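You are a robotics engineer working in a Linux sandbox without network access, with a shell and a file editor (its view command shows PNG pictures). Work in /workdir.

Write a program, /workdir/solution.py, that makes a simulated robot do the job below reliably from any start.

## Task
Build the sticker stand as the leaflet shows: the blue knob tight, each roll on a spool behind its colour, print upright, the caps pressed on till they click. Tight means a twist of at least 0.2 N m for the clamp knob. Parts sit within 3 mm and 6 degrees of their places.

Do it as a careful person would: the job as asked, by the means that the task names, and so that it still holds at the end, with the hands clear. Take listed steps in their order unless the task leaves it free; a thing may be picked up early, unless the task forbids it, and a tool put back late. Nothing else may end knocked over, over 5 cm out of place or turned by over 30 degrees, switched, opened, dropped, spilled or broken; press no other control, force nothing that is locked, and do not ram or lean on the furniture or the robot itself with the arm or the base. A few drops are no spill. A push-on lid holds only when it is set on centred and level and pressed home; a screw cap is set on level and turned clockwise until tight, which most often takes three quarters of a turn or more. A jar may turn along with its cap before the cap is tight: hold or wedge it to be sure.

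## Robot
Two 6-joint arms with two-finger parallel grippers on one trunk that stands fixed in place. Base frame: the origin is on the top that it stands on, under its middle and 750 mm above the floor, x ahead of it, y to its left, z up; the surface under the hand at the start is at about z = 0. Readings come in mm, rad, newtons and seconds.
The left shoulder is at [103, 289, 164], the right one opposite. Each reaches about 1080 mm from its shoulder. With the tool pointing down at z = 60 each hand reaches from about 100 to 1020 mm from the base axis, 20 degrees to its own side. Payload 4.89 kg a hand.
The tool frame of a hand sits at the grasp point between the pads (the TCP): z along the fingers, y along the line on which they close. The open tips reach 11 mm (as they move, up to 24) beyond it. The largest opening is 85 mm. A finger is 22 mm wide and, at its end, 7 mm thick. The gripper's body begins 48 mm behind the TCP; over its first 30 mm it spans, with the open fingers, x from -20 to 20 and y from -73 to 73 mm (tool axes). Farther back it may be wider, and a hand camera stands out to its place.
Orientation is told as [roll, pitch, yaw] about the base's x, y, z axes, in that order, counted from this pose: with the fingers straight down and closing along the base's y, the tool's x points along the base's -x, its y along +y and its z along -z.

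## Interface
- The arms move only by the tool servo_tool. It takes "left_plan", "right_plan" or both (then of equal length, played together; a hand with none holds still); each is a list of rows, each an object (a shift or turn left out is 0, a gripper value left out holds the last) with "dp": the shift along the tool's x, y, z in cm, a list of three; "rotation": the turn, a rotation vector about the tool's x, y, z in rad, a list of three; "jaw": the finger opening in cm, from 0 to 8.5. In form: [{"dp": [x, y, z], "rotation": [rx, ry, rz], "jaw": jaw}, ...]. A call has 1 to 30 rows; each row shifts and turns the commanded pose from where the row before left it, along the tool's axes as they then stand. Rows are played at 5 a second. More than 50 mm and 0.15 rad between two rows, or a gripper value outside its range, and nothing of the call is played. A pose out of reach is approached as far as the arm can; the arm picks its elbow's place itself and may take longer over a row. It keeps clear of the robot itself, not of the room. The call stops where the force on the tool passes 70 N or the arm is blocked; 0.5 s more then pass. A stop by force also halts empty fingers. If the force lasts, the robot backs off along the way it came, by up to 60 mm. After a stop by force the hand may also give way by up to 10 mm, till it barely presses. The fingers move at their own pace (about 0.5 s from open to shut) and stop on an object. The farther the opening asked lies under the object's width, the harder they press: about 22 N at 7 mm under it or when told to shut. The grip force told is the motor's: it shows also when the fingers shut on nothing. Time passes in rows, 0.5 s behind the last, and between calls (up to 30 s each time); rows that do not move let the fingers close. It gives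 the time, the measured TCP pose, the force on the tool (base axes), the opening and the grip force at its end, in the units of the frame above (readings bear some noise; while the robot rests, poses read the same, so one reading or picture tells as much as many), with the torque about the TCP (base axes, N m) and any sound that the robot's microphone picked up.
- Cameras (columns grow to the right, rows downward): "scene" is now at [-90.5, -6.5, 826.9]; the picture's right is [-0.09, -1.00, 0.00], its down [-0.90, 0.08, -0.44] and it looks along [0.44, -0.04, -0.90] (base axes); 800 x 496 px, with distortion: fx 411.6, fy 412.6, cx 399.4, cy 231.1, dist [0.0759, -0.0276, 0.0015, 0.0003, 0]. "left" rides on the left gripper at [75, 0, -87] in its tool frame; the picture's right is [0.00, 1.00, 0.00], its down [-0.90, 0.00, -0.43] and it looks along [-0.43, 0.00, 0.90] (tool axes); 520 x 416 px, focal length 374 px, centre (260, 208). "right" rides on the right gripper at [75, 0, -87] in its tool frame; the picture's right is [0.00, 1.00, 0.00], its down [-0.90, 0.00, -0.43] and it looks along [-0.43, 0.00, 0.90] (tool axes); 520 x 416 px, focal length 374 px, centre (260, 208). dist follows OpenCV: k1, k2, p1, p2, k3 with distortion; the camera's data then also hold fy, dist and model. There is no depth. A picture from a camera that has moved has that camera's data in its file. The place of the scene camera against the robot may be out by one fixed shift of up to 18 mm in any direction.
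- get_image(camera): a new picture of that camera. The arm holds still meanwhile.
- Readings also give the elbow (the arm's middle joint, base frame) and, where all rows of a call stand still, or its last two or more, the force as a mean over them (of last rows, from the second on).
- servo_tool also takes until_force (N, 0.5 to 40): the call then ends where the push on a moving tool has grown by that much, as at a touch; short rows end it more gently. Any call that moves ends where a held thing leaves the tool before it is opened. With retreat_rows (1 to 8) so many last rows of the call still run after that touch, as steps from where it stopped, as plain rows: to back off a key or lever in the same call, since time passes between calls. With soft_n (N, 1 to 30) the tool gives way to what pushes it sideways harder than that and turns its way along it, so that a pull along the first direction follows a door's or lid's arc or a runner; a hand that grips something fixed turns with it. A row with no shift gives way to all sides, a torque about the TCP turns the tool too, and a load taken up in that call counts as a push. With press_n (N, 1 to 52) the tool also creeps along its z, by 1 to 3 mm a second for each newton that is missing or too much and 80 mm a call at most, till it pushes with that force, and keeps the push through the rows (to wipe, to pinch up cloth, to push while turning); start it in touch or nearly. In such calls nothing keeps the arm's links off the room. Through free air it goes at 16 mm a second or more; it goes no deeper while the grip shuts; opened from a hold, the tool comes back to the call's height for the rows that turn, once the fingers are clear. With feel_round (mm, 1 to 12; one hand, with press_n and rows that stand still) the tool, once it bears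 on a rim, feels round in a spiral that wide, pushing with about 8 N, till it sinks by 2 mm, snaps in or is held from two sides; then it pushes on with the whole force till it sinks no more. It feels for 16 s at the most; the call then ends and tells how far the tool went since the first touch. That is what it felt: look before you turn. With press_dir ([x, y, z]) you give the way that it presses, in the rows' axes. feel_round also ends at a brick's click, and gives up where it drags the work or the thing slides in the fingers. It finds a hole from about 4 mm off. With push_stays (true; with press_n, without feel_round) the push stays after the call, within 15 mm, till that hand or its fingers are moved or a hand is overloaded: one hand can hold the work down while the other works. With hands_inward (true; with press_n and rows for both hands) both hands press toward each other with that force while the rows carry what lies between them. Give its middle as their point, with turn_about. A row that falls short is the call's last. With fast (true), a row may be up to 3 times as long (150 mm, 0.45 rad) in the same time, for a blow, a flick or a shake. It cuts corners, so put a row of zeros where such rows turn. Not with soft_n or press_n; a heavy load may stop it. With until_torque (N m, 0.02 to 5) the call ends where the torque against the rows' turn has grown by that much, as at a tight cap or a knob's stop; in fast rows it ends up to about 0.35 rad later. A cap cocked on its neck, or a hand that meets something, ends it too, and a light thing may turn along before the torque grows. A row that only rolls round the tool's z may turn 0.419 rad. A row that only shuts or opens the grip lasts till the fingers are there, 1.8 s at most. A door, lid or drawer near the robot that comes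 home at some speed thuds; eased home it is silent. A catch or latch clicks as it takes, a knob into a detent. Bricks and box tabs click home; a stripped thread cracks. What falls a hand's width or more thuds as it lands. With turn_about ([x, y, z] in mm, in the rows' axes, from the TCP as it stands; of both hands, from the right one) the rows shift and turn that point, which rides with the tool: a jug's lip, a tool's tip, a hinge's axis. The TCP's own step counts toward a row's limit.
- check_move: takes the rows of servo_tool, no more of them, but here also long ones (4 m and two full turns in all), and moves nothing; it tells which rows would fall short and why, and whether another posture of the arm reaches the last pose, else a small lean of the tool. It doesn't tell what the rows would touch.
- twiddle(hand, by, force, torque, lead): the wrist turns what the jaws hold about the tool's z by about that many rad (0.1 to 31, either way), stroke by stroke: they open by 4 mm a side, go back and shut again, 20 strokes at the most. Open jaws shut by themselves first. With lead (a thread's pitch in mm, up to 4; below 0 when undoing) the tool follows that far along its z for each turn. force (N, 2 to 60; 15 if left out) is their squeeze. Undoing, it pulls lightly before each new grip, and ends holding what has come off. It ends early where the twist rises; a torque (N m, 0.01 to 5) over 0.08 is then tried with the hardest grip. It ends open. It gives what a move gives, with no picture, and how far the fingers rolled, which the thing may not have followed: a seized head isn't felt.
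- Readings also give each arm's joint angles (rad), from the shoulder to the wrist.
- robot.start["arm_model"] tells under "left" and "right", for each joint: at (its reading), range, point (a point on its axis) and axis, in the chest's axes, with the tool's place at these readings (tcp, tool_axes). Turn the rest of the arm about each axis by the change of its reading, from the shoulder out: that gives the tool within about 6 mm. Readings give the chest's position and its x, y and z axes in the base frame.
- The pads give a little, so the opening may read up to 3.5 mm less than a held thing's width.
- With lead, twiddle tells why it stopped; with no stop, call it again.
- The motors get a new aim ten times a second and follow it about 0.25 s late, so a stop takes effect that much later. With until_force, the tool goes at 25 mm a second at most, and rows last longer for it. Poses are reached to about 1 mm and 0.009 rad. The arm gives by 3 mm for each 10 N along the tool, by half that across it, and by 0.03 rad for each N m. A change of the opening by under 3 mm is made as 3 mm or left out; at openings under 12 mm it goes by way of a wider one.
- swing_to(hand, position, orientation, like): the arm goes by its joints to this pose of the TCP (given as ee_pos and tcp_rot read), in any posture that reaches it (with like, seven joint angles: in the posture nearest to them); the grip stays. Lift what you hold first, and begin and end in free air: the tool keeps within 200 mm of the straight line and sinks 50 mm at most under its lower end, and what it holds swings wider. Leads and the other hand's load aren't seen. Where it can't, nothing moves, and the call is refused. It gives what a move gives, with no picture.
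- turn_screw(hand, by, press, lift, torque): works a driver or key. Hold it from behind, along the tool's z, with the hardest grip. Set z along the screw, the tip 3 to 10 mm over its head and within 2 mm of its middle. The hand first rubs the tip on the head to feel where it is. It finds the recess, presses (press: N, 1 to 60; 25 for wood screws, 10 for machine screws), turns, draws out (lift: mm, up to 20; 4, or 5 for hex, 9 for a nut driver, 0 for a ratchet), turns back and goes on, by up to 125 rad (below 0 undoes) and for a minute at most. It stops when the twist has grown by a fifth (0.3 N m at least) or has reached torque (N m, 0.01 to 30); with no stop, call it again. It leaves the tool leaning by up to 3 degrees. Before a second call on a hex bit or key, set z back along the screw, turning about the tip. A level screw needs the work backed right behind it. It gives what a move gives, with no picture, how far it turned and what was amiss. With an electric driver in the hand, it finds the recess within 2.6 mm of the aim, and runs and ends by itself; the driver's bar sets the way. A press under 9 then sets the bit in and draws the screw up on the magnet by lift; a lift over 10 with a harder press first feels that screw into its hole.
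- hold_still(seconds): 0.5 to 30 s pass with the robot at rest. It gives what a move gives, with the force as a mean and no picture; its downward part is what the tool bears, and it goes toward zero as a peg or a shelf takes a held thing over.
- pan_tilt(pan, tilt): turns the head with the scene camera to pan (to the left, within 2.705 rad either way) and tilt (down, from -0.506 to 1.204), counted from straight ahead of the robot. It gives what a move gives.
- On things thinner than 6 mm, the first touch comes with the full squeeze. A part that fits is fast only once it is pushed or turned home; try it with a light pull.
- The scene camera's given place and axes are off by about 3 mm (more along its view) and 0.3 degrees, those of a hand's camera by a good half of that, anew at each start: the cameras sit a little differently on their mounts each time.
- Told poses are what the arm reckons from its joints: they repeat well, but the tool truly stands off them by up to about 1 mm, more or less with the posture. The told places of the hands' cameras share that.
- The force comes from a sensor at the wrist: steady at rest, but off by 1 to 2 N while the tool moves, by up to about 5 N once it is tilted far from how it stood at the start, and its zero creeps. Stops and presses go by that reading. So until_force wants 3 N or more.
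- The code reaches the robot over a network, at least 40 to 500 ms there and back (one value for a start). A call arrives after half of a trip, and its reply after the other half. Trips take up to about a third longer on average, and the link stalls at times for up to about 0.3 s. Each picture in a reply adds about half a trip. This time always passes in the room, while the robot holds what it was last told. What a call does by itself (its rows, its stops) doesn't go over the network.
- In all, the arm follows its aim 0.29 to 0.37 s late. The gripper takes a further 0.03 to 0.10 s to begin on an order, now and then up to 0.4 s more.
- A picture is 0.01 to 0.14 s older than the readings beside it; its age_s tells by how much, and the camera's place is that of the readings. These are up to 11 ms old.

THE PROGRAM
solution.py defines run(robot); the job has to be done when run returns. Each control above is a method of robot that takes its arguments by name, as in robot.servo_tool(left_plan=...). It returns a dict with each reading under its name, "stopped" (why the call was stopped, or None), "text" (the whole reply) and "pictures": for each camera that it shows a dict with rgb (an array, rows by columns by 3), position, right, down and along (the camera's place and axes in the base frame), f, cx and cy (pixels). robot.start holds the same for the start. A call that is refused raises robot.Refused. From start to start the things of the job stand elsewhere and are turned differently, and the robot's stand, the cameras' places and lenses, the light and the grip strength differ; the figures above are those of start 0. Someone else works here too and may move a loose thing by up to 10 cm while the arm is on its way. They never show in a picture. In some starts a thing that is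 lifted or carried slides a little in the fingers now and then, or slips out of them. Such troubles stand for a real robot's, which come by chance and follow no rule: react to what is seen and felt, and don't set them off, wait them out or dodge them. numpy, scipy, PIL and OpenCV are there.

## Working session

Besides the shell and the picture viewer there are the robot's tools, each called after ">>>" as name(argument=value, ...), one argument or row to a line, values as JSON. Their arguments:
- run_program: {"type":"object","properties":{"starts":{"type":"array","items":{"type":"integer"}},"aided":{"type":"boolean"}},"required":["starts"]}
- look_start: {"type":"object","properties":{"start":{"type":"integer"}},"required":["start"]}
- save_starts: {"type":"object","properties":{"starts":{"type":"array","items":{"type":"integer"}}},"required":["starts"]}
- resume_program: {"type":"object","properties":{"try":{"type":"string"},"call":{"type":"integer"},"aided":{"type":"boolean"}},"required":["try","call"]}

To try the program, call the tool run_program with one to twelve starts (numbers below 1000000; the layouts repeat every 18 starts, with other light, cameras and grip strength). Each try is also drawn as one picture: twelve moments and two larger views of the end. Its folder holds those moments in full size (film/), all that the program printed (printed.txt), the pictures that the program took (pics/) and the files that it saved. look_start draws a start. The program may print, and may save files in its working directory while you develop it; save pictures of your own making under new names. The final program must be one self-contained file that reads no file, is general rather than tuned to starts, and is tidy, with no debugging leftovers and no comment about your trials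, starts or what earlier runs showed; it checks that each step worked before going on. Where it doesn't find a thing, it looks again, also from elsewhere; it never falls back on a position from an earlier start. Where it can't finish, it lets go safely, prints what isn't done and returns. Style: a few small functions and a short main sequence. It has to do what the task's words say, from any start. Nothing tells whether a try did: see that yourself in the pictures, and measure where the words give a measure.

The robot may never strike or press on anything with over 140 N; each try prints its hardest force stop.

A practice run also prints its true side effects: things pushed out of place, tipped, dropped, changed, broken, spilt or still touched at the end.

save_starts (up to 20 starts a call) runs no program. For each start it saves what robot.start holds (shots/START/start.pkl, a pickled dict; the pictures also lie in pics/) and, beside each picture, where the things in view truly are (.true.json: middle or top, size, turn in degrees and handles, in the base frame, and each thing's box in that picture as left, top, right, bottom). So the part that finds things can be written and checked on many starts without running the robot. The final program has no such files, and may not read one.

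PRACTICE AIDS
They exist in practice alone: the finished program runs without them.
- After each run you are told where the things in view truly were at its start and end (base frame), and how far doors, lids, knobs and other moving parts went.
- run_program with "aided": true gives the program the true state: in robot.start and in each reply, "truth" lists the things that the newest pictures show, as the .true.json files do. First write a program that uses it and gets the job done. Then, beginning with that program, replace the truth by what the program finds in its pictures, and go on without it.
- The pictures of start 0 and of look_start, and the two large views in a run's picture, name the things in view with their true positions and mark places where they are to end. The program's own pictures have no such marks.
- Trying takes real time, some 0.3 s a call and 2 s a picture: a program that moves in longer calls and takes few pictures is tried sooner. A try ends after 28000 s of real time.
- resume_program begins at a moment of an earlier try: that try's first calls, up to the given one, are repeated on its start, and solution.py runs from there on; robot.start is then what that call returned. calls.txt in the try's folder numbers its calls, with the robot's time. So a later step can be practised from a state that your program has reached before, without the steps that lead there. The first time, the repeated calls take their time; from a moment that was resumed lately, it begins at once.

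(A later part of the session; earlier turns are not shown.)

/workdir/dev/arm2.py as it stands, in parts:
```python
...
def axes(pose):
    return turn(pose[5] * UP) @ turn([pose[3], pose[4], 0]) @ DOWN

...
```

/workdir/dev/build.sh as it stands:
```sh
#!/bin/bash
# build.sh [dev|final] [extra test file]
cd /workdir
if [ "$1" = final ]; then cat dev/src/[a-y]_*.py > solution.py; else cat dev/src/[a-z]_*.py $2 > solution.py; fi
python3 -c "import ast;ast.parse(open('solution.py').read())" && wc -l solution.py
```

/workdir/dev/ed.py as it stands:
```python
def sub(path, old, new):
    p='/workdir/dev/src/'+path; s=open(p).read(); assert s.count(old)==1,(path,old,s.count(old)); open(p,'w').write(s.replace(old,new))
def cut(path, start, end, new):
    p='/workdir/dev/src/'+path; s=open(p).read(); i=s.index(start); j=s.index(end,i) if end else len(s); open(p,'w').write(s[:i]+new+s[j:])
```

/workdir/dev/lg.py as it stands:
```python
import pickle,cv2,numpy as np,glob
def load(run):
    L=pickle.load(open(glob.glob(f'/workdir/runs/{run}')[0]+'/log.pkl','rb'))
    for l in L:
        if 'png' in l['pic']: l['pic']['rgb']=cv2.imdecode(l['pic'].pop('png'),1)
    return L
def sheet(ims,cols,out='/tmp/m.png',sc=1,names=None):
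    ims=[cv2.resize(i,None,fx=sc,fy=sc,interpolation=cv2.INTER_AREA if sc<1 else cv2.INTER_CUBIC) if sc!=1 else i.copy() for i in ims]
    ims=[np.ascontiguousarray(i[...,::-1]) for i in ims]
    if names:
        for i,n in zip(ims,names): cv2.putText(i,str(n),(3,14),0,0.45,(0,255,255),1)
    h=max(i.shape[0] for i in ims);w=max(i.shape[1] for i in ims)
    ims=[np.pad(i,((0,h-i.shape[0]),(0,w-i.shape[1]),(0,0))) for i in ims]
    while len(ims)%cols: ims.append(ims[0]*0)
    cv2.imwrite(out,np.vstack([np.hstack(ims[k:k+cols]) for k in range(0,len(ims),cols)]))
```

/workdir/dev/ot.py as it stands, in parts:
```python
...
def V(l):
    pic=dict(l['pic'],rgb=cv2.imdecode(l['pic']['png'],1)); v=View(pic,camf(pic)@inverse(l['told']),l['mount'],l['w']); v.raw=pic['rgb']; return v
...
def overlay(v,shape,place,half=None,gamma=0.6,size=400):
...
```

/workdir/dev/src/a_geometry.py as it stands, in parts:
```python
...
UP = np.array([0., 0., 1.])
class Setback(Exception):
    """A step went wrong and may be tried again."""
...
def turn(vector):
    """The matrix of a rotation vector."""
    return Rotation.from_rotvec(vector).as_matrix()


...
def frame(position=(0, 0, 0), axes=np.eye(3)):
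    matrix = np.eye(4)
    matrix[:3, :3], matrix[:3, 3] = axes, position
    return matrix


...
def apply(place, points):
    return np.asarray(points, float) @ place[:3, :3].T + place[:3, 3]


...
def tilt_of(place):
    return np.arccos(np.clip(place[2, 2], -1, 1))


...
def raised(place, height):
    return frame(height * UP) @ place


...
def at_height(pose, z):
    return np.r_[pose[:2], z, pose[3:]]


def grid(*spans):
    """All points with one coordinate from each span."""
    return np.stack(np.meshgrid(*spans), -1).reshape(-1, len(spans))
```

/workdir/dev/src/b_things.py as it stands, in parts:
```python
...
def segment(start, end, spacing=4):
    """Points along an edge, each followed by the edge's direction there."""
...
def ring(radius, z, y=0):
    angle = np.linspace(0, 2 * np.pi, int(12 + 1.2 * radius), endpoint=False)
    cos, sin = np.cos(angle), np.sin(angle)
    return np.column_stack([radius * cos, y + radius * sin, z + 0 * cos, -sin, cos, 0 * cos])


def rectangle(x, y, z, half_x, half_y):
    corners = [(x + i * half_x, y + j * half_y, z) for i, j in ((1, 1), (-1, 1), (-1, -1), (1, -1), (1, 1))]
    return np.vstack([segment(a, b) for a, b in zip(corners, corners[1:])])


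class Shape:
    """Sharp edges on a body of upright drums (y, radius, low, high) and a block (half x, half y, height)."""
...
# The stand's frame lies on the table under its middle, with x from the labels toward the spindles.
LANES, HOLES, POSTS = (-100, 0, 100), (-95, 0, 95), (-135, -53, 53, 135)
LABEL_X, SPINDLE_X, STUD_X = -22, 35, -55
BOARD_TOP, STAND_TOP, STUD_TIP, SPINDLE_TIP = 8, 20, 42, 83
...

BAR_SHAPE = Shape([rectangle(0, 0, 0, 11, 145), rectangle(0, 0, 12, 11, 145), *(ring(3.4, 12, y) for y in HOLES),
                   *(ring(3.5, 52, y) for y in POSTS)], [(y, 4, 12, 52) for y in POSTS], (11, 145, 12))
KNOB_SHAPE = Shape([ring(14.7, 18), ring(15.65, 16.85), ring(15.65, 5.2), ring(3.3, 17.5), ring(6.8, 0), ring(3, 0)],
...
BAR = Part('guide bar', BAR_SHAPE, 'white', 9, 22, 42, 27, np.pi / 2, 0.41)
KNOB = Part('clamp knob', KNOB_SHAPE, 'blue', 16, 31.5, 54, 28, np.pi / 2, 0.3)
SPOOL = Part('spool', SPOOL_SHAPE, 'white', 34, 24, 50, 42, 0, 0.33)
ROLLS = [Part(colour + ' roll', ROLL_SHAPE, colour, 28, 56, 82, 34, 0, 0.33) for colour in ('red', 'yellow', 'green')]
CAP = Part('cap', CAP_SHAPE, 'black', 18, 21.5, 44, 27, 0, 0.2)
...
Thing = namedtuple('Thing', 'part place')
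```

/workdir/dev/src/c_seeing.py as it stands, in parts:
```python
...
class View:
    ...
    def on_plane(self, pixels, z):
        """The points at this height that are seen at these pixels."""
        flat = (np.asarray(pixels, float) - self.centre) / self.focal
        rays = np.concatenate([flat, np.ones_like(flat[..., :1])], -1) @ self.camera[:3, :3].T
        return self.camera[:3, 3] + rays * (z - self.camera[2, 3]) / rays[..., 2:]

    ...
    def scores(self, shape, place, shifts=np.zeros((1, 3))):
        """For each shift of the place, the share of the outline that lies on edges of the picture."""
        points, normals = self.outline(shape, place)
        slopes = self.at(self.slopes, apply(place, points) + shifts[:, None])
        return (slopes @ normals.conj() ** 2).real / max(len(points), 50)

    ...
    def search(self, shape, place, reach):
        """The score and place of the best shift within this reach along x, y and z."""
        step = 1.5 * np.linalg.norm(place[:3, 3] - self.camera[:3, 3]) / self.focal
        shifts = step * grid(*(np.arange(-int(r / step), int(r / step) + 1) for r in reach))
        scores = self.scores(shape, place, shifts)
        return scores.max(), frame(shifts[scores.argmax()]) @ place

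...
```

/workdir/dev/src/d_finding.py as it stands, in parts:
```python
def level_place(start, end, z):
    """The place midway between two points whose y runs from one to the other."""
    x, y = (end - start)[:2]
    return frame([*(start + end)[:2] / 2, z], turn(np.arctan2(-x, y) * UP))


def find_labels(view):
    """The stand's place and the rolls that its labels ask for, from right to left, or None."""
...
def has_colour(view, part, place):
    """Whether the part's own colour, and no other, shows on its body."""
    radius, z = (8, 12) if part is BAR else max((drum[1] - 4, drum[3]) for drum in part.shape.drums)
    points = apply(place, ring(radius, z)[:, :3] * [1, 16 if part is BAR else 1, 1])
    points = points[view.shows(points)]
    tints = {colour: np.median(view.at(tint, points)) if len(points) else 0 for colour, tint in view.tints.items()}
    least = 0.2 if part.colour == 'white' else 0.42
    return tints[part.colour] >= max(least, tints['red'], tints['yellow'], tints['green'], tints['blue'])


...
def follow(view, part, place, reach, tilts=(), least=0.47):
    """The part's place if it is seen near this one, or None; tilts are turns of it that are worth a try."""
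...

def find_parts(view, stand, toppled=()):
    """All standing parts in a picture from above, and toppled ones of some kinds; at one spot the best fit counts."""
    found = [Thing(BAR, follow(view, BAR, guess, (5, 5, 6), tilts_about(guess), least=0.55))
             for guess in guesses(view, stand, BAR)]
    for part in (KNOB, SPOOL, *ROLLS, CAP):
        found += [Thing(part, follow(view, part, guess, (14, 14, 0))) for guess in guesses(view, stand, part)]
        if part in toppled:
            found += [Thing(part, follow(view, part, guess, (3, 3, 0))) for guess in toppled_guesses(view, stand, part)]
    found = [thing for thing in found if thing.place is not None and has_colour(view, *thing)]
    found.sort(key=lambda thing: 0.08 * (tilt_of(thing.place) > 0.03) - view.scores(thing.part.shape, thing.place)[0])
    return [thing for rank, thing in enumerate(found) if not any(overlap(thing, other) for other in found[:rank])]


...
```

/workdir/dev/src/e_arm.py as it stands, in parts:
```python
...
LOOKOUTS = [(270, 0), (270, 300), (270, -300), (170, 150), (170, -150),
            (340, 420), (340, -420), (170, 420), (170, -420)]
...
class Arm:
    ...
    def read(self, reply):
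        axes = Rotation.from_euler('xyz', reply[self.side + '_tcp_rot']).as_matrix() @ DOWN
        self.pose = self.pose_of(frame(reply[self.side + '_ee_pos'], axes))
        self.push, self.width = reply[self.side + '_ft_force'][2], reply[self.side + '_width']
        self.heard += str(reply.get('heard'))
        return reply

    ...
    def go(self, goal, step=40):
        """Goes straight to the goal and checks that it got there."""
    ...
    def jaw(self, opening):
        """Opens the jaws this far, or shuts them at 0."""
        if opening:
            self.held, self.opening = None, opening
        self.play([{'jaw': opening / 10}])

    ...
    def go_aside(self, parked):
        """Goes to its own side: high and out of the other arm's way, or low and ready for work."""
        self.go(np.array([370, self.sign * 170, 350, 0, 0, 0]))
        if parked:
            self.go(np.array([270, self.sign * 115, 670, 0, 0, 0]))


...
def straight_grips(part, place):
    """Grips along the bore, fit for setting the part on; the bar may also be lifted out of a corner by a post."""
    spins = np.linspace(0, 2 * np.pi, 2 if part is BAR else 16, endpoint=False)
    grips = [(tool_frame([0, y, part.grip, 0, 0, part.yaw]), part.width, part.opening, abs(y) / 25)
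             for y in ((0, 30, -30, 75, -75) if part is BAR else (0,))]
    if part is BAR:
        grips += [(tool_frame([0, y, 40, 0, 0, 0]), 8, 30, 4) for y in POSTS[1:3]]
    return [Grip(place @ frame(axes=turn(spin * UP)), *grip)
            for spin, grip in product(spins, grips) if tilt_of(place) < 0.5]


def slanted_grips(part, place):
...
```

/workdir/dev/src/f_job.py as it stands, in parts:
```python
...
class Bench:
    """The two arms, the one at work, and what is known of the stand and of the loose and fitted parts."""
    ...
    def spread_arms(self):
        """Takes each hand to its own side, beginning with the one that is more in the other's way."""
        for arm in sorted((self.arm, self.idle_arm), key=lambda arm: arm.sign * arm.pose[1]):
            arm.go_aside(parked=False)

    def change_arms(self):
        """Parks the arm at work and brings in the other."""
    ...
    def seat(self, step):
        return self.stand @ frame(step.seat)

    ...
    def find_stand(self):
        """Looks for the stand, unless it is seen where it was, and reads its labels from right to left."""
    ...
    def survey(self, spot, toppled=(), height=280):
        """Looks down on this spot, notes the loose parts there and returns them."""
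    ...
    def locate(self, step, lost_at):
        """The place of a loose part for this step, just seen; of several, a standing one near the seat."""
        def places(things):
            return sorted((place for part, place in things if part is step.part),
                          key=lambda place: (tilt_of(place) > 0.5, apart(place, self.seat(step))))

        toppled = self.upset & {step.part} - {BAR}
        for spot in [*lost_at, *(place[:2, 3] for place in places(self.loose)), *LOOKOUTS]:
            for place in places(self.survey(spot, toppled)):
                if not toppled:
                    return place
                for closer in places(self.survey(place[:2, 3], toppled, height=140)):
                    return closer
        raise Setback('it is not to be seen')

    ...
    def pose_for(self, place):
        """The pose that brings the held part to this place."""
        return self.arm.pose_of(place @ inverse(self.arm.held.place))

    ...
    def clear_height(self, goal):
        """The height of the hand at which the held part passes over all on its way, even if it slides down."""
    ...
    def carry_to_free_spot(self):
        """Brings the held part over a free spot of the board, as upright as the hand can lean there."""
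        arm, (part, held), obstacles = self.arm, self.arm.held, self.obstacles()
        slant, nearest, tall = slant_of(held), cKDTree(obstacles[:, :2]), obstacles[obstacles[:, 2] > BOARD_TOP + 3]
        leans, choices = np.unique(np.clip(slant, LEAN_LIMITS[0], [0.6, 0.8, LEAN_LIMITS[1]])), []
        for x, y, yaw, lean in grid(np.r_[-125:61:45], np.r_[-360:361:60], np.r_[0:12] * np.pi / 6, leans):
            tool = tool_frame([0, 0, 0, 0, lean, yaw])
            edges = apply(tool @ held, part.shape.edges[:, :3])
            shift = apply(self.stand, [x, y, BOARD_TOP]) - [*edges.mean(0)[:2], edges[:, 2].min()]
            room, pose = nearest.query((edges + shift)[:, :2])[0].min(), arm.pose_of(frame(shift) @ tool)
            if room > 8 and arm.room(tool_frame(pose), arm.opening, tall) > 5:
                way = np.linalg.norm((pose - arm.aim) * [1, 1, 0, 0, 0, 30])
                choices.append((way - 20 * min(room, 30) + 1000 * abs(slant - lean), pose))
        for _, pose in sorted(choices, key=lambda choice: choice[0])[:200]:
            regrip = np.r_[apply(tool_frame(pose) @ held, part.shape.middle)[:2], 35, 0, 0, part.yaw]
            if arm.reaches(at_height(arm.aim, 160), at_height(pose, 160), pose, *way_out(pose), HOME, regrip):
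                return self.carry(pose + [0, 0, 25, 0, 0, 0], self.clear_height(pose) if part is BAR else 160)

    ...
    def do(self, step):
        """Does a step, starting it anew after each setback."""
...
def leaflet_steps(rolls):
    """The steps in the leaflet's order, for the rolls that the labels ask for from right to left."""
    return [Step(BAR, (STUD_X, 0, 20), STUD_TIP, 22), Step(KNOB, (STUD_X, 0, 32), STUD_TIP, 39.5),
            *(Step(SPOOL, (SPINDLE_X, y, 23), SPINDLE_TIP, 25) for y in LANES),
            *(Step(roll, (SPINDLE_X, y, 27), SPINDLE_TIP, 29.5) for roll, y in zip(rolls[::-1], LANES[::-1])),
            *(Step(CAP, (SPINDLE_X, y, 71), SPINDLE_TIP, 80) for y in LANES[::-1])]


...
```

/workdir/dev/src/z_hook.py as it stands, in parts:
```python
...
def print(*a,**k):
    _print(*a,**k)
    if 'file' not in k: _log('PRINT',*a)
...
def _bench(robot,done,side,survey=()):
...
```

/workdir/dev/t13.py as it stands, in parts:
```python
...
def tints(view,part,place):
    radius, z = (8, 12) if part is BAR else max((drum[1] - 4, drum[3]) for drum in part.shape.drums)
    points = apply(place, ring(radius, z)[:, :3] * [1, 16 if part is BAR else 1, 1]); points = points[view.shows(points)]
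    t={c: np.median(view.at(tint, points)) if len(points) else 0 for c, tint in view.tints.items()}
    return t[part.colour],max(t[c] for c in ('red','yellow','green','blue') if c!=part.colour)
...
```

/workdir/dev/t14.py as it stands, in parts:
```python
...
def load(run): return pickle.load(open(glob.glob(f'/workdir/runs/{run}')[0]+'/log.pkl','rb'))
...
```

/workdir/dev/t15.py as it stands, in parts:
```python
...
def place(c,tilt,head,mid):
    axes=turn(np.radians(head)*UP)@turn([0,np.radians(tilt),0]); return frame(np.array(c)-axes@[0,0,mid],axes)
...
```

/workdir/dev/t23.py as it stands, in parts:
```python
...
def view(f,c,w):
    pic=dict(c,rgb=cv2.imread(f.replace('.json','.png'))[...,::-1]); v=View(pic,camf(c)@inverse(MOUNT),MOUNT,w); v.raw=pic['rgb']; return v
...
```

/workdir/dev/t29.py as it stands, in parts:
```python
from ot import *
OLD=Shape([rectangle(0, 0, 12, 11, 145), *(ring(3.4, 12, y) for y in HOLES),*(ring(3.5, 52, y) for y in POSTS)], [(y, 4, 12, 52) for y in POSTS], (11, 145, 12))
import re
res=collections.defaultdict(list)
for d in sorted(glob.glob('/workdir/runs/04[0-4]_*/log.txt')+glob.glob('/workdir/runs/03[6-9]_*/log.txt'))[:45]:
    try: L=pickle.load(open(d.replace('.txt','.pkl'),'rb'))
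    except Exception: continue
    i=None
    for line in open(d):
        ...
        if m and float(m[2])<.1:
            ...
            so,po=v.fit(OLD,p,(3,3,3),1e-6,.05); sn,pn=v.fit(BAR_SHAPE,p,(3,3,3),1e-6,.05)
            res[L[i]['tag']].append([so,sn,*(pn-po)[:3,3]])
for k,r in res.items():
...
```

```bash
cd /workdir/dev; cat > /tmp/fix.py <<'E'
from ed import sub
import glob
def where(s): return [f.split('/')[-1] for f in glob.glob('/workdir/dev/src/[a-y]*.py') if s in open(f).read()][0]
def S(a,b): sub(where(a),a,b)
S('(-135, -53, 53, 135)','(-53, 53, -135, 135)')
S('POSTS[1:3]','POSTS[:2]')
S('''    radius, z = (8, 12) if part is BAR else max((drum[1] - 4, drum[3]) for drum in part.shape.drums)
    points = apply(place, ring(radius, z)[:, :3] * [1, 16 if part is BAR else 1, 1])
''','''    radius, z = (4, 6) if part is BAR else max((drum[1] - 4, drum[3]) for drum in part.shape.drums)
    points = apply(place, ring(radius, z)[:, :3] * [1, 32 if part is BAR else 1, 1])
''')
S('''def find_parts(view, stand, toppled=()):''','''def toppled_bars(view):
    """Rough places of a bar that has rolled over: along each bright streak of its length, with any tilt."""
    mask = cv2.morphologyEx(np.uint8(view.tints['white'] > 0.2), cv2.MORPH_OPEN, np.ones((5, 5)))
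    for contour in cv2.findContours(mask, cv2.RETR_LIST, cv2.CHAIN_APPROX_SIMPLE)[0]:
        corners = view.on_plane(cv2.boxPoints(cv2.minAreaRect(contour)), STAND_TOP)
        short, long = sorted(np.diff(corners[:3], axis=0), key=np.linalg.norm)
        if 260 < np.linalg.norm(long) < 350 and np.linalg.norm(short) < 80:
            streak = level_place(corners.mean(0) - long, corners.mean(0) + long, STAND_TOP + 8)
            for tilt in np.r_[-5:6] * np.pi / 8:
                guess = streak @ frame(axes=turn([0, tilt, 0])) @ frame([0, 0, -20])
                yield view.search(BAR_SHAPE, guess, (20, 20, 12))[1]


def find_parts(view, stand, toppled=()):''')
S('''    for part in (KNOB, SPOOL, *ROLLS, CAP):
''','''    if BAR in toppled:
        found += [Thing(BAR, follow(view, BAR, guess, (0, 0, 0), least=0.55)) for guess in toppled_bars(view)]
    for part in (KNOB, SPOOL, *ROLLS, CAP):
''')
S('''self.upset & {step.part} - {BAR}''','''self.upset & {step.part}''')
S('''                way = np.linalg.norm((pose - arm.aim) * [1, 1, 0, 0, 0, 30])
''','''                way = np.linalg.norm((pose - arm.aim) * [1, 1, 0, 0, 0, 2000 if part is BAR else 30])
''')
E
PYTHONPATH=. python3 /tmp/fix.py; cat > t30.py <<'E'
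from ot import *
ims=[];names=[]
for d in sorted(glob.glob('/workdir/runs/050_*')):
    L=pickle.load(open(d+'/log.pkl','rb')); stand=find_labels(V(L[1]))[0]
    for i in ([8,9,12,13] if len(L)>20 else [8]):
        v=V(L[i]); t=time.time()
        out=[]
        for g in toppled_bars(v):
            p=follow(v,BAR,g,(0,0,0),least=0.)
            if p is not None: out.append((v.scores(BAR_SHAPE,p)[0],p))
        out.sort(key=lambda o:-o[0])
        print(d[-4:],i,f'{time.time()-t:.1f}s',' | '.join(f'{s:.2f} {apply(p,[0,0,26]).round().astype(int)} t{np.degrees(tilt_of(p)):.0f} {int(has_colour(v,BAR,p))}' for s,p in out[:3]))
        if out and i==8: ims.append(overlay(v,BAR_SHAPE,out[0][1],size=500)[170:330]); names.append(d[-4:])
sheet(ims,3,names=names)
E
python3 t30.py
```

```text
2001 8 4.6s 0.81 [241 -39  46] t0 1 | 0.66 [243 -40  41] t11 1 | 0.61 [239 -39  46] t8 1
2002 8 6.1s 0.74 [216 -93  22] t85 1 | 0.73 [ 462 -121   22] t107 0 | 0.72 [225 -88  19] t118 0
2002 9 3.7s 0.76 [225 -89  18] t118 0 | 0.72 [216 -89  17] t85 1 | 0.63 [256 -67   9] t94 1
2002 12 0.0s 
2002 13 0.0s 
2003 8 0.0s 
2003 9 0.0s 
2003 12 3.2s 0.49 [197   4  26] t97 1 | 0.32 [185  38  21] t86 1 | 0.32 [180  43  19] t108 1
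2003 13 0.0s 
2004 8 4.3s 0.78 [201 -46  18] t82 1 | 0.78 [202 -46  19] t85 1 | 0.72 [211 -46  26] t114 0
2004 9 3.8s 0.78 [201 -45  15] t85 1 | 0.69 [211 -45  21] t114 0 | 0.61 [242 -41  21] t96 1
2004 12 0.0s 
2004 13 0.0s 
2005 8 0.0s 
2005 9 0.0s 
2005 12 0.0s 
2005 13 0.0s 
2006 8 3.8s 0.79 [245 -40  48] t0 1 | 0.70 [243 -40  46] t4 1 | 0.69 [248 -42  43] t11 1
2007 8 0.0s 
2007 9 0.0s 
2007 12 0.0s 
2007 13 0.0s 
2008 8 4.5s 0.82 [244 -39  46] t0 1 | 0.63 [246 -39  45] t8 1 | 0.63 [242 -40  45] t7 1
```

View /tmp/m.png

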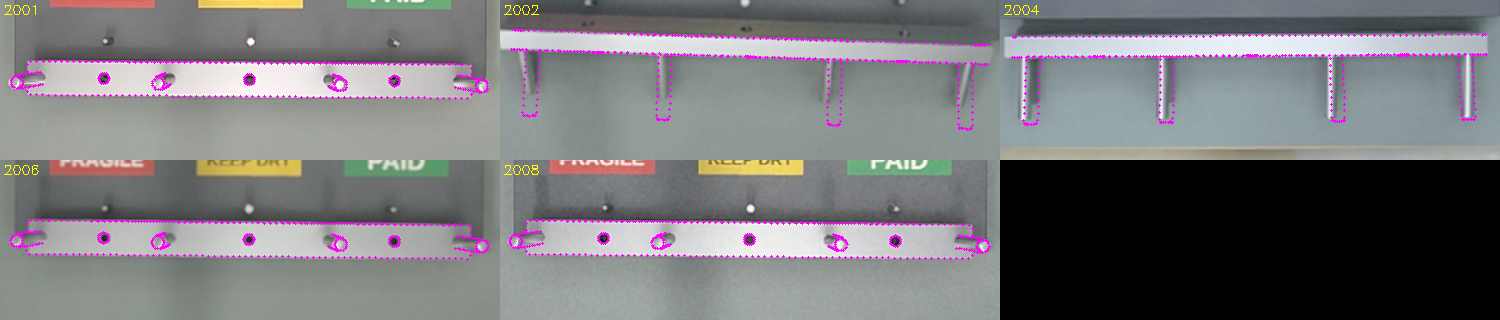

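```bash
cd /workdir/dev; cat > /tmp/fix.py <<'E'
from ed import sub
import glob
def where(s): return [f.split('/')[-1] for f in glob.glob('/workdir/dev/src/[a-y]*.py') if s in open(f).read()][0]
def S(a,b): sub(where(a),a,b)
S('''    mask = cv2.morphologyEx(np.uint8(view.tints['white'] > 0.2), cv2.MORPH_OPEN, np.ones((5, 5)))
''','''    narrow, wide = (np.ones((int(width * view.focal / view.camera[2, 3]) | 1,) * 2) for width in (8, 36))
    bright = cv2.morphologyEx(np.log(view.rgb.min(2) + 8), cv2.MORPH_TOPHAT, wide) > 0.22
    mask = cv2.morphologyEx(np.uint8(bright), cv2.MORPH_OPEN, narrow)
''')
S('''< 350 and np.linalg.norm(short) < 80:''','''< 330 and np.linalg.norm(short) < 50:''')
S('''STAND_TOP + 8)
''','''STAND_TOP + 4)
''')
S('''        corners = view.on_plane(cv2.boxPoints(cv2.minAreaRect(contour)), STAND_TOP)
''','''        corners = view.on_plane(cv2.boxPoints(cv2.minAreaRect(contour)), STAND_TOP + 12)
''')
S('''frame([0, 0, -20])
                yield view.search(BAR_SHAPE, guess, (20, 20, 12))[1]''','''frame([0, 0, -6])
                yield view.search(BAR_SHAPE, guess, (7, 7, 14))[1]''')
S('''    points = apply(place, ring(radius, z)[:, :3] * [1, 32 if part is BAR else 1, 1])
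''','''    points = apply(place, ring(radius, z)[:, :3] * [1, 32 if part is BAR else 1, 1]) + 8 * UP * (part is BAR)
''')
S('''BAR_SHAPE = Shape([rectangle(0, 0, 0, 11, 145), rectangle(0, 0, 12, 11, 145), *(ring(3.4, 12, y) for y in HOLES),
                   *(ring(3.5, 52, y) for y in POSTS)], [(y, 4, 12, 52) for y in POSTS], (11, 145, 12))''',
'''BAR_SHAPE = Shape([*(rectangle(0, 0, z, 11, 145) for z in (0, 12)), *(ring(3.4, 12, y) for y in HOLES),
                   *(segment((x, y, 0), (x, y, 12), 0.6) for x, y in grid([-11, 11], [-145, 145])),
                   *(ring(3.5, 52, y) for y in POSTS)], [(y, 4, 12, 52) for y in POSTS], (11, 145, 12))''')
E
PYTHONPATH=. python3 /tmp/fix.py; sed -i 's/\[8,9,12,13\]/[8,9,13]/' t30.py; python3 t30.py; python3 t29.py
```

```text
2001 8 3.9s 0.79 [241 -39  46] t0 1 | 0.70 [439 -40  49] t115 0 | 0.68 [429 -42  43] t27 0
2002 8 4.4s 0.76 [444 -84  60] t66 0 | 0.69 [225 -92  23] t118 0 | 0.68 [479 -47   8] t83 1
2002 9 2.0s 0.73 [456   3  39] t85 0 | 0.71 [216 -86  11] t85 1 | 0.70 [226 -90  22] t118 0
2002 13 0.0s 
2003 8 4.3s 0.74 [196 -40  21] t84 1 | 0.66 [453 -47  16] t66 0 | 0.63 [478 -41   9] t64 0
2003 9 2.8s 0.74 [196 -40  23] t83 1 | 0.74 [196 -40  24] t80 1 | 0.68 [458  -6  38] t84 0
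2003 13 0.0s 
2004 8 2.9s 0.78 [202 -43  21] t85 1 | 0.72 [201 -46  18] t82 1 | 0.65 [242 -43  18] t95 1
2004 9 3.2s 0.74 [202 -40  20] t84 1 | 0.70 [427  -6  60] t24 0 | 0.66 [210 -39  11] t114 1
2004 13 0.0s 
2005 8 4.0s 0.75 [206 -41  20] t87 1 | 0.74 [206 -40  22] t82 1 | 0.69 [211 -42  14] t108 1
2005 9 2.4s 0.77 [206 -38  20] t85 1 | 0.75 [205 -40  22] t81 1 | 0.68 [211 -38  13] t106 1
2005 13 0.0s 
2006 8 3.3s 0.74 [245 -40  48] t0 1 | 0.70 [248 -41  43] t11 1 | 0.66 [243 -41  46] t5 1
2007 8 3.1s 0.76 [201 -42  20] t86 1 | 0.75 [200 -40  22] t82 1 | 0.73 [200 -41  23] t80 1
2007 9 1.5s 0.78 [201 -39  20] t85 1 | 0.76 [200 -40  22] t81 1 | 0.66 [200 -39  25] t74 1
2007 13 0.0s 
2008 8 2.7s 0.79 [244 -39  46] t0 1 | 0.63 [246 -39  45] t8 1 | 0.62 [451 -32  45] t66 0
_lk pick 24 old 0.71 0.85 new 0.66 0.84 shift max [0.04 0.26 0.42] mean [ 0.   -0.03  0.04]
_lk look_at_stand 22 old 0.74 0.84 new 0.76 0.85 shift max [0.04 0.78 0.62] mean [-0.   -0.03  0.04]
_lk lower 12 old 0.7 0.83 new 0.7 0.83 shift max [0. 0. 0.] mean [0. 0. 0.]
```

View /tmp/m.png

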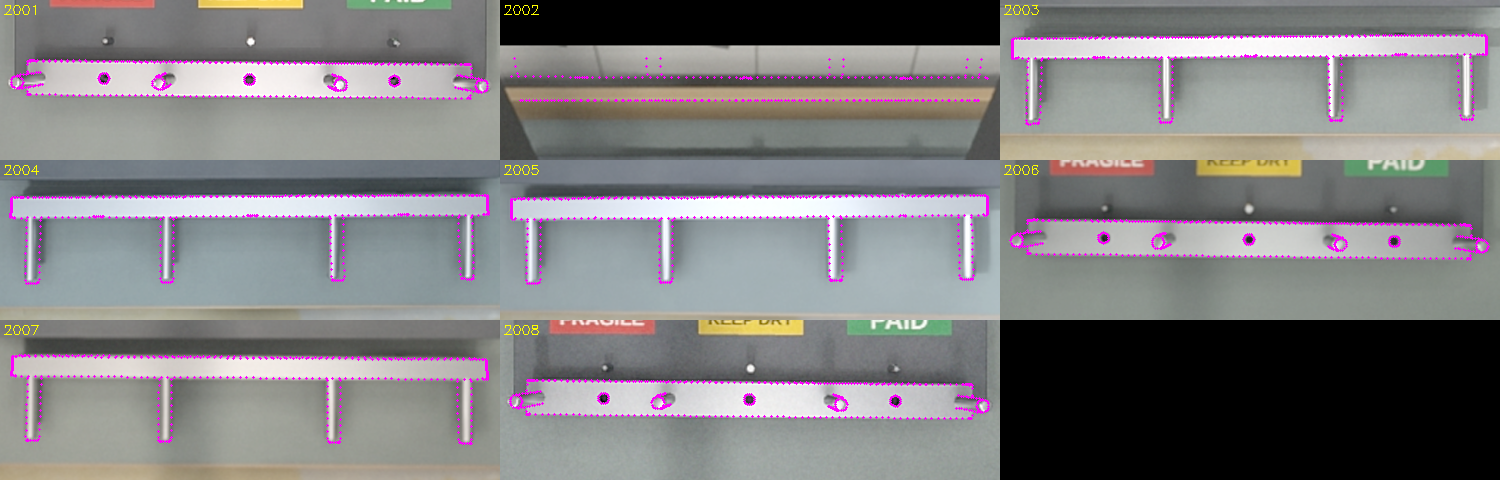

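```bash
cd /workdir/dev; cat > /tmp/fix.py <<'E'
from ed import sub
import glob
def where(s): return [f.split('/')[-1] for f in glob.glob('/workdir/dev/src/[a-y]*.py') if s in open(f).read()][0]
def S(a,b): sub(where(a),a,b)
S('''    radius, z = (4, 6) if part is BAR else max((drum[1] - 4, drum[3]) for drum in part.shape.drums)
    points = apply(place, ring(radius, z)[:, :3] * [1, 32 if part is BAR else 1, 1]) + 8 * UP * (part is BAR)
''','''    if part is BAR:
        faces = [apply(place, grid([x], np.r_[-120:121:16], [z])) for x, z in ((0, 12), (-11, 6), (11, 6))]
        points = max(faces, key=lambda face: face[0, 2])
    else:
        points = apply(place, ring(*max((radius - 4, high) for _, radius, _, high in part.shape.drums))[:, :3])
''')
E
PYTHONPATH=. python3 /tmp/fix.py; python3 t30.py | grep -v "0.0s" | cut -c1-110 | head -6; sed -i "s/res\[L\[i\]\['tag'\]\]/res[L[i]['tag']+str(L[i]['w']<30)]/" t29.py; python3 t29.py
cat > /tmp/t.py <<'E'


def _test(robot):
    b,steps=_bench(robot,0,'right')
    b.upset.add(BAR)
    try: b.do(steps[0]); print('BAR ON')
    except Setback as e: print('FAILED',e)
    b.arm.go_aside(False)
E
cp /tmp/t.py /tmp/t_res.py; ./build.sh dev /tmp/t.py; for s in 2002 2005; do grep -n get_image ../runs/050_start$s/calls.txt | sed -n 9p; done
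```

```text
2001 8 3.9s 0.79 [241 -39  46] t0 1 | 0.70 [439 -40  49] t115 0 | 0.68 [429 -42  43] t27 0
2002 8 3.7s 0.76 [444 -84  60] t66 0 | 0.69 [225 -92  23] t118 1 | 0.68 [479 -47   8] t83 1
2002 9 1.9s 0.73 [456   3  39] t85 0 | 0.71 [216 -86  11] t85 1 | 0.70 [226 -90  22] t118 1
2003 8 4.0s 0.74 [196 -40  21] t84 1 | 0.66 [453 -47  16] t66 0 | 0.63 [478 -41   9] t64 0
2003 9 3.3s 0.74 [196 -40  23] t83 1 | 0.74 [196 -40  24] t80 1 | 0.68 [458  -6  38] t84 0
2004 8 2.9s 0.78 [202 -43  21] t85 1 | 0.72 [201 -46  18] t82 1 | 0.65 [242 -43  18] t95 1
_lk pickFalse 24 old 0.71 0.85 new 0.66 0.84 shift max [0.04 0.26 0.42] mean [ 0.   -0.03  0.04]
_lk look_at_standTrue 11 old 0.77 0.89 new 0.77 0.89 shift max [0. 0. 0.] mean [0. 0. 0.]
_lk lowerTrue 12 old 0.7 0.83 new 0.7 0.83 shift max [0. 0. 0.] mean [0. 0. 0.]
_lk look_at_standFalse 11 old 0.74 0.79 new 0.76 0.8 shift max [0.04 0.78 0.62] mean [-0.01 -0.06  0.07]
1125 solution.py
43:43 68.5 s get_image
43:43 69.7 s get_image
```

>>> resume_program(
  try="050_start2005",
  call=43,
)

```text
start 2005: the program ran to its end; ended at 1028 s after 467 calls; force stops 0; side effects: none; picture: runs/051_start2005/film.png
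truly, at the start (base frame, mm): roll spool middle [360.0, 200.0, 32.0], turned -90.0 degrees; red sticker roll middle [380.0, -380.0, 28.0], turned -31.0 degrees; roll spool middle [235.0, 205.0, 32.0], turned -90.0 degrees; yellow sticker roll middle [285.0, -275.0, 28.0], turned -90.0 degrees; roll spool middle [300.0, 310.0, 32.0], turned -90.0 degrees; green sticker roll middle [380.0, -275.0, 28.0], turned -90.0 degrees; guide bar middle [188.0, -40.0, 34.0], turned -90.0 degrees; spindle cap middle [200.0, -275.0, 19.0], turned -90.0 degrees; spindle cap middle [205.0, -350.0, 19.0], turned -90.0 degrees; spindle cap middle [276.0, -384.0, 19.0], turned 8.0 degrees; clamp knob middle [200.0, 295.0, 17.0], turned -90.0 degrees; leaflet middle [545.0, -40.0, 133.0], turned -90.0 degrees; sticker stand base middle [320.0, -40.0, 45.0], turned -90.0 degrees; sticker kit board middle [295.0, -40.0, 19.0], turned -90.0 degrees
truly, at the end (base frame, mm): roll spool middle [360.0, 200.0, 32.0], turned -90.0 degrees; red sticker roll middle [380.0, -380.0, 28.0], turned -31.0 degrees; roll spool middle [235.0, 205.0, 32.0], turned -90.0 degrees; yellow sticker roll middle [285.0, -275.0, 28.0], turned -90.0 degrees; roll spool middle [300.0, 310.0, 32.0], turned -90.0 degrees; green sticker roll middle [380.0, -275.0, 28.0], turned -90.0 degrees; guide bar middle [208.0, -40.0, 19.0], turned -89.0 degrees; spindle cap middle [200.0, -275.0, 19.0], turned -90.0 degrees; spindle cap middle [205.0, -350.0, 19.0], turned -90.0 degrees; spindle cap middle [276.0, -384.0, 19.0], turned 8.0 degrees; clamp knob middle [200.0, 295.0, 17.0], turned -90.0 degrees; leaflet middle [545.0, -40.0, 133.0], turned -90.0 degrees; sticker stand base middle [320.0, -40.0, 45.0],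 turned -90.0 degrees; sticker kit board middle [295.0, -40.0, 19.0], turned -90.0 degrees
guide bar: it is not to be seen
guide bar: it is not to be seen
guide bar: it is not to be seen
guide bar: it is not to be seen
guide bar: it is not to be seen
guide bar: it is not to be seen
guide bar: it is not to be seen
guide bar: it is not to be seen
guide bar: it is not to be seen
guide bar: it is not to be seen
FAILED the guide bar could not be fitted
```

>>> resume_program(
  try="050_start2002",
  call=43,
)

```text
start 2002: the program ran to its end; ended at 205 s after 81 calls; force stops 0; side effects: none; picture: runs/052_start2002/film.png
truly, at the start (base frame, mm): roll spool middle [360.0, 150.0, 32.0], turned -90.0 degrees; red sticker roll middle [351.0, -408.0, 28.0], turned 2.0 degrees; roll spool middle [235.0, 155.0, 32.0], turned -90.0 degrees; yellow sticker roll middle [285.0, -325.0, 28.0], turned -90.0 degrees; roll spool middle [300.0, 260.0, 32.0], turned -90.0 degrees; green sticker roll middle [380.0, -325.0, 28.0], turned -90.0 degrees; guide bar middle [110.0, -62.0, 26.0], turned -92.0 degrees; spindle cap middle [200.0, -325.0, 19.0], turned -90.0 degrees; clamp knob middle [200.0, 245.0, 17.0], turned -90.0 degrees; leaflet middle [545.0, -90.0, 133.0], turned -90.0 degrees
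truly, at the end (base frame, mm): roll spool middle [360.0, 150.0, 32.0], turned -90.0 degrees; red sticker roll middle [351.0, -408.0, 28.0], turned 2.0 degrees; roll spool middle [235.0, 155.0, 32.0], turned -90.0 degrees; yellow sticker roll middle [285.0, -325.0, 28.0], turned -90.0 degrees; roll spool middle [300.0, 260.0, 32.0], turned -90.0 degrees; green sticker roll middle [380.0, -325.0, 28.0], turned -90.0 degrees; guide bar middle [264.0, -90.0, 46.0], turned -90.0 degrees; spindle cap middle [200.0, -325.0, 19.0], turned -90.0 degrees; spindle cap middle [205.0, -400.0, 19.0], turned -90.0 degrees; spindle cap middle [280.0, -415.0, 19.0], turned -90.0 degrees; clamp knob middle [200.0, 245.0, 17.0], turned -90.0 degrees; leaflet middle [545.0, -90.0, 133.0], turned -90.0 degrees; sticker stand base middle [320.0, -90.0, 45.0], turned -90.0 degrees; sticker kit board middle [295.0, -90.0, 19.0], turned -90.0 degrees
guide bar: it has to be set down and gripped anew
BAR ON
```

```bash
cd /workdir; sed -n '/look 5 /,/look 13/p' runs/052_start2002/log.txt | cut -c1-165 | grep -v unreach| head -36; echo; grep survey runs/051_start2005/log.txt | grep -v look | sed -n 4,9p | cut -c1-200; cd dev; cat > t31.py <<'E'
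from ot import *
L=pickle.load(open('/workdir/runs/051_start2005/log.pkl','rb')); ims=[]
for l in L[5:10]:
    v=V(l); print(l['i'],l['pose'].round(),len(list(toppled_bars(v))))
    narrow, wide = (np.ones((int(width * v.focal / v.camera[2, 3]) | 1,) * 2) for width in (8, 36))
    bright = cv2.morphologyEx(np.log(v.rgb.min(2) + 8), cv2.MORPH_TOPHAT, wide) > 0.22
    mask = cv2.morphologyEx(np.uint8(bright), cv2.MORPH_OPEN, narrow)
    im=v.raw.copy(); im[mask>0,1]=0; ims.append(im[::-1,::-1])
L=pickle.load(open('/workdir/runs/052_start2002/log.pkl','rb'))
ims=ims[:2]+[(255*(V(l).raw/255.)**.7).astype(np.uint8)[::-1,::-1] for l in L[6:12]]
sheet(ims,4,sc=.7)
E
python3 t31.py
```

```text
look 5 _lk survey
  survey [270   0] {} clamp[199 247   5] spool[235 156   6] guide[242 -87  10]t85h178 spool[300 262   6]
[104.5] r go [272.04 -87.06 140.     0.     0.45  -0.  ] = None -> [272.4  -87.4  139.9    0.     0.44   0.  ] f [1.9, 0.5, 1.6] w 84.7 
look 6 _lk survey
  survey [242. -87.] {'height': 140} guide[249 -87  33]t118h179
[111.4] r go [ 190.65 -138.78  135.     -0.     -0.5    -0.02] = None -> [ 191.5  -138.7   135.3     0.     -0.5    -0.03] f [-2.2, -0.6, -1.5] w 84.7 
look 7 _lk reach_for
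  follow guide bar OK [248.41 -91.16  36.69] tilt 119.3 yaw 179.1 d [-0.61 -4.    3.53] score 0.62
[114.5] r go [ 189.89 -142.44  135.     -0.     -0.5    -0.03] = None -> [ 190.2  -141.9   135.4    -0.     -0.5    -0.03] f [-2.6, -0.5, -1.9] w 84.7 
[116.0] r jaw 30 = None -> [ 190.2  -141.9   135.2    -0.     -0.5    -0.03] f [-2.2, -0.5, -1.7] w 29.6 
[119.4] r probe [ 189.89 -142.44   74.24   -0.     -0.5    -0.03] ('step', 10) = False -> [ 189.7  -142.4    74.1    -0.     -0.5    -0.03] f [-2.8, -1.1, -1.6] w 29
[122.2] r probe [ 211.46 -143.08   34.75   -0.     -0.5    -0.03] ('step', 10) = False -> [ 211.2  -143.1    34.5    -0.     -0.5    -0.03] f [-2.0, -0.8, -1.1] w 29
look 8 _lk pick
  follow guide bar OK [246.7  -89.7   37.13] tilt 119.1 yaw 178.7 d [-1.71  1.45  0.45] score 0.53
[124.4] r jaw 0 = None -> [ 211.2  -143.2    34.6    -0.     -0.5    -0.03] f [-1.8, -0.7, -1.2] w 8.2 
== FIT guide bar (-55, 0, 20) RAISED
PRINT guide bar: it has to be set down and gripped anew
[127.1] r go [ 211.46 -143.08   89.93   -0.     -0.5    -0.03] 25 = None -> [ 211.3  -143.8    90.2    -0.     -0.5    -0.02] f [-3.2, -0.3, -3.3] w 8.2 
[130.1] r go [ 192.09 -142.73   89.93    0.      0.8     0.  ] 25 = None -> [ 192.2  -142.9    90.3     0.      0.8    -0.01] f [2.4, 1.0, 0.0] w 8.2 
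[131.7] r probe [ 192.09 -142.73   74.43    0.      0.8     0.  ] ('step', 10) = False -> [ 191.7  -142.7    74.9     0.      0.8     0.01] f [1.8, 0.1, 2.8] w 8.2 
[134.1] r probe [ 192.09 -142.73   10.      0.      0.8     0.  ] ('step', 4) = True -> [ 192.1  -143.1    52.1    -0.      0.79   -0.  ] f [2.2, 1.7, 1.0] w 8.2 sto
[135.4] r jaw 30 = None -> [ 192.1 -143.1   52.2   -0.     0.8   -0. ] f [2.3, 1.5, 2.5] w 30.3 
[136.8] r go [ 224.38 -142.73   83.45    0.      0.8     0.  ] = None -> [ 224.1 -143.    84.3    0.     0.8    0. ] f [1.6, 1.3, 2.4] w 30.3 
[138.2] r go [ 224.38 -142.73  135.      0.      0.8     0.  ] = None -> [ 224.3 -143.1  135.    -0.     0.8   -0. ] f [2.6, 1.0, 2.4] w 30.3 
[140.1] r jaw 85 = None -> [ 224.3 -143.1  134.9   -0.     0.8    0. ] f [2.5, 1.1, 2.4] w 85.3 
[142.5] r go [300.     0.   280.     0.     0.45  -0.  ] = None -> [299.9    0.5  280.     0.     0.45  -0.  ] f [1.1, 0.4, 0.9] w 85.3 
look 9 _lk find_stand
[146.7] r go [264.97 -89.65 150.     0.     0.     1.57] = None -> [265.4  -89.5  149.9    0.    -0.     1.57] f [-0.5, 0.0, 0.7] w 84.7 
look 10 _lk look_at_stand
  stand [319.3  -89.52   1.66] tilt 0.0 yaw 0.0 score 0.97
  follow guide bar LOST [264.69 -87.55  20.54] tilt 1.8 yaw 0.0 d [ 0.39  1.99 -5.12] score 0.01
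[151.2] r go [ 222.1  -143.1   280.      0.      0.45   -0.  ] = None -> [ 221.9  -142.8   280.4    -0.      0.44    0.  ] f [1.4, 0.7, 1.1] w 85.3 
look 11 _lk survey
  survey [ 192. -143.] {} guide[177 -91  10] cap[ 200 -325    9] cap[ 205 -400    8]
[158.0] r go [206.91 -91.48 140.     0.     0.45  -0.  ] = None -> [206.6  -91.8  140.1   -0.01   0.45   0.  ] f [1.1, 0.5, 1.8] w 84.7 
look 12 _lk survey

  survey [270   0] {} spool[234 207   5] guide[232 -38  18]t85h-179
  survey [232. -38.] {'height': 140} 
  survey [270 300] {} spool[300 310   5] clamp[198 295   3] spool[360 199   6] spool[234 204   6]
  survey [ 270 -300] {} yello[ 284 -275   10] red r[ 379 -380   11] green[ 380 -275    8] cap[ 200 -275    8] cap[ 276 -385    5] cap[ 204 -351    6]
  survey [170 150] {} clamp[200 296   5] spool[235 205   5] spool[360 200   6]
  survey [ 170 -150] {} yello[ 284 -274   10] cap[ 200 -276    6] cap[ 205 -351    8]
5 [299.   0. 280.  -0.   0.  -0.] 22
6 [262. -39. 140.   0.   0.  -0.] 11
7 [300. 301. 280.   0.   0.  -0.] 0
8 [ 299. -300.  280.    0.    0.   -0.] 0
9 [199. 151. 279.  -0.   0.  -0.] 0
```

View /tmp/m.png

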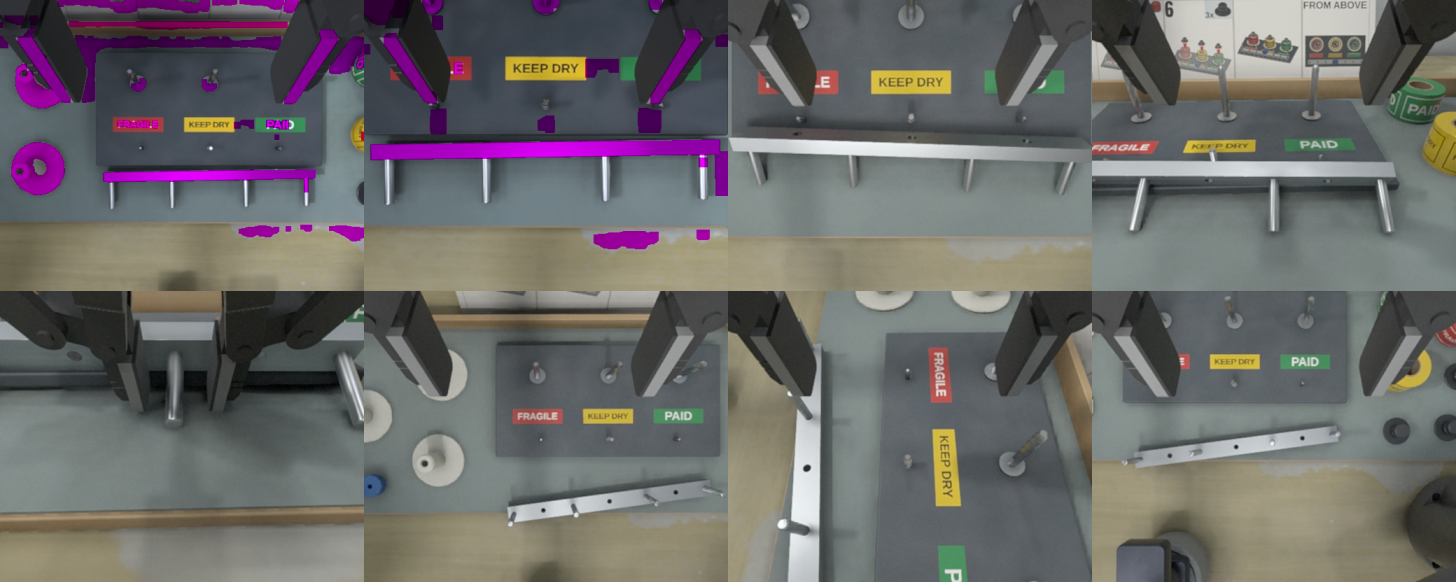

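```bash
cd /workdir/dev; cat > /tmp/fix.py <<'E'
from ed import sub
import glob,re
def where(s): return [f.split('/')[-1] for f in glob.glob('/workdir/dev/src/[a-y]*.py') if s in open(f).read()][0]
def S(a,b): sub(where(a),a,b)
t=open('/workdir/dev/src/'+where('def toppled_bars')).read()
old=t[t.index('def toppled_bars'):t.index('def find_parts')]
S(old,'''def toppled_bars(view):
    """Rough places of a bar that has rolled over: along each bright streak of its length, with any tilt."""
    narrow, wide = (np.ones((int(width * view.focal / view.camera[2, 3]) | 1,) * 2) for width in (8, 36))
    bright = cv2.morphologyEx(np.log(view.rgb.min(2) + 8), cv2.MORPH_TOPHAT, wide)
    for least in (0.2, 0.4):
        count, labels = cv2.connectedComponents(cv2.morphologyEx(np.uint8(bright > least), cv2.MORPH_OPEN, narrow))
        for label in range(1, count):
            points = view.on_plane(np.argwhere(labels == label)[:, ::-1], STAND_TOP + 12)
            middle, (spreads, axes) = points.mean(0), np.linalg.eigh(np.cov(points.T))
            width, length = np.sqrt(12 * spreads[1:])
            if 260 < length < 330 and width < 40:
                streak = level_place(middle - axes[:, 2], middle + axes[:, 2], STAND_TOP + 4)
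                for tilt in np.r_[-5:6] * np.pi / 8:
                    guess = streak @ frame(axes=turn([0, tilt, 0])) @ frame([0, 0, -6])
                    yield view.search(BAR_SHAPE, guess, (7, 7, 14))[1]


''')
S('''self.survey(place[:2, 3], toppled, height=140)''','''self.survey(place[:2, 3], toppled, height=180 if BAR in toppled else 140)''')
E
PYTHONPATH=. python3 /tmp/fix.py; cat > t32.py <<'E'
from ot import *
for d,idx in [('051_start2005',[5,6]),('052_start2002',[5,6,11,12])]+[(f'050_start{s}',[8,9]) for s in (2002,2003,2004,2007)]+[(f'050_start{s}',[8]) for s in (2001,2006)]:
    L=pickle.load(open(f'/workdir/runs/{d}/log.pkl','rb')); stand=find_labels(V(L[1]))[0]
    for i in idx:
        v=V(L[i]); t=time.time(); T=[x for x in find_parts(v,stand,{BAR}) if x.part is BAR]
        print(d[-4:],i,f'{time.time()-t:.1f}s',' | '.join(f'{v.scores(BAR_SHAPE,p)[0]:.2f} {apply(p,[0,0,26]).round().astype(int)} t{np.degrees(tilt_of(p)):.0f}' for _,p in T))
E
python3 t32.py;  ./build.sh dev /tmp/t_res.py; awk 'length>120' src/[a-y]*.py
```

```text
2005 5 5.5s 0.76 [207 -39  20] t85
2005 6 6.7s 0.78 [208 -44  25] t91
2002 5 4.5s 0.72 [216 -86  13] t85
2002 6 6.7s 0.72 [226 -87  21] t118
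2002 11 4.2s 0.74 [177 -91  36] t0
2002 12 4.1s 0.83 [177 -92  34] t0
2002 8 7.4s 0.71 [216 -84  13] t86 | 0.66 [477 -47  12] t83
2002 9 4.6s 0.71 [216 -86  11] t85
2003 8 6.8s 0.74 [196 -40  21] t84
2003 9 7.1s 0.74 [196 -40  23] t83
2004 8 7.7s 0.78 [202 -44  21] t85 | 0.56 [449 -52  57] t10
2004 9 7.1s 0.74 [202 -40  20] t84
2007 8 7.7s 0.76 [201 -39  21] t86 | 0.69 [474   8  19] t83
2007 9 5.4s 0.78 [201 -39  20] t85 | 0.55 [460   7  25] t109
2001 8 7.8s 0.80 [241 -39  46] t0 | 0.62 [469 -14  10] t111
2006 8 6.1s 0.76 [245 -40  46] t0
1127 solution.py
```

```bash
cd /workdir/dev; cat > /tmp/t_drop.py <<'E'


def _test(robot):
    """lets the bar fall at some point of its way and fits it from there"""
    import zlib
    b=Bench(robot); b.spread_arms(); b.change_arms(); b.find_stand()
    for spot in LOOKOUTS[:3]: b.survey(spot)
    step=leaflet_steps(list(b.words))[0]
    rng=np.random.default_rng(zlib.crc32(robot.start['pictures']['left']['rgb'].tobytes()))
    x=rng.uniform(*_XS)
    def drop(step):
        goal=b.pose_for(raised(b.seat(step),28)); h=b.clear_height(goal)
        goal[0]+=x-STUD_X; b.arm.go(at_height(b.arm.aim,h),25); b.arm.go(at_height(goal,h),25)
        del b.set_on; b.arm.jaw(42); raise Setback(f'DROP at {x:.0f}')
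    b.set_on=drop
    try: b.do(step); print('BAR ON')
    except Setback as e: print('FAILED',e)
    b.arm.go_aside(False)
_XS=(-92,-54)
E
./build.sh dev /tmp/t_drop.py
```

```text
1138 solution.py
```

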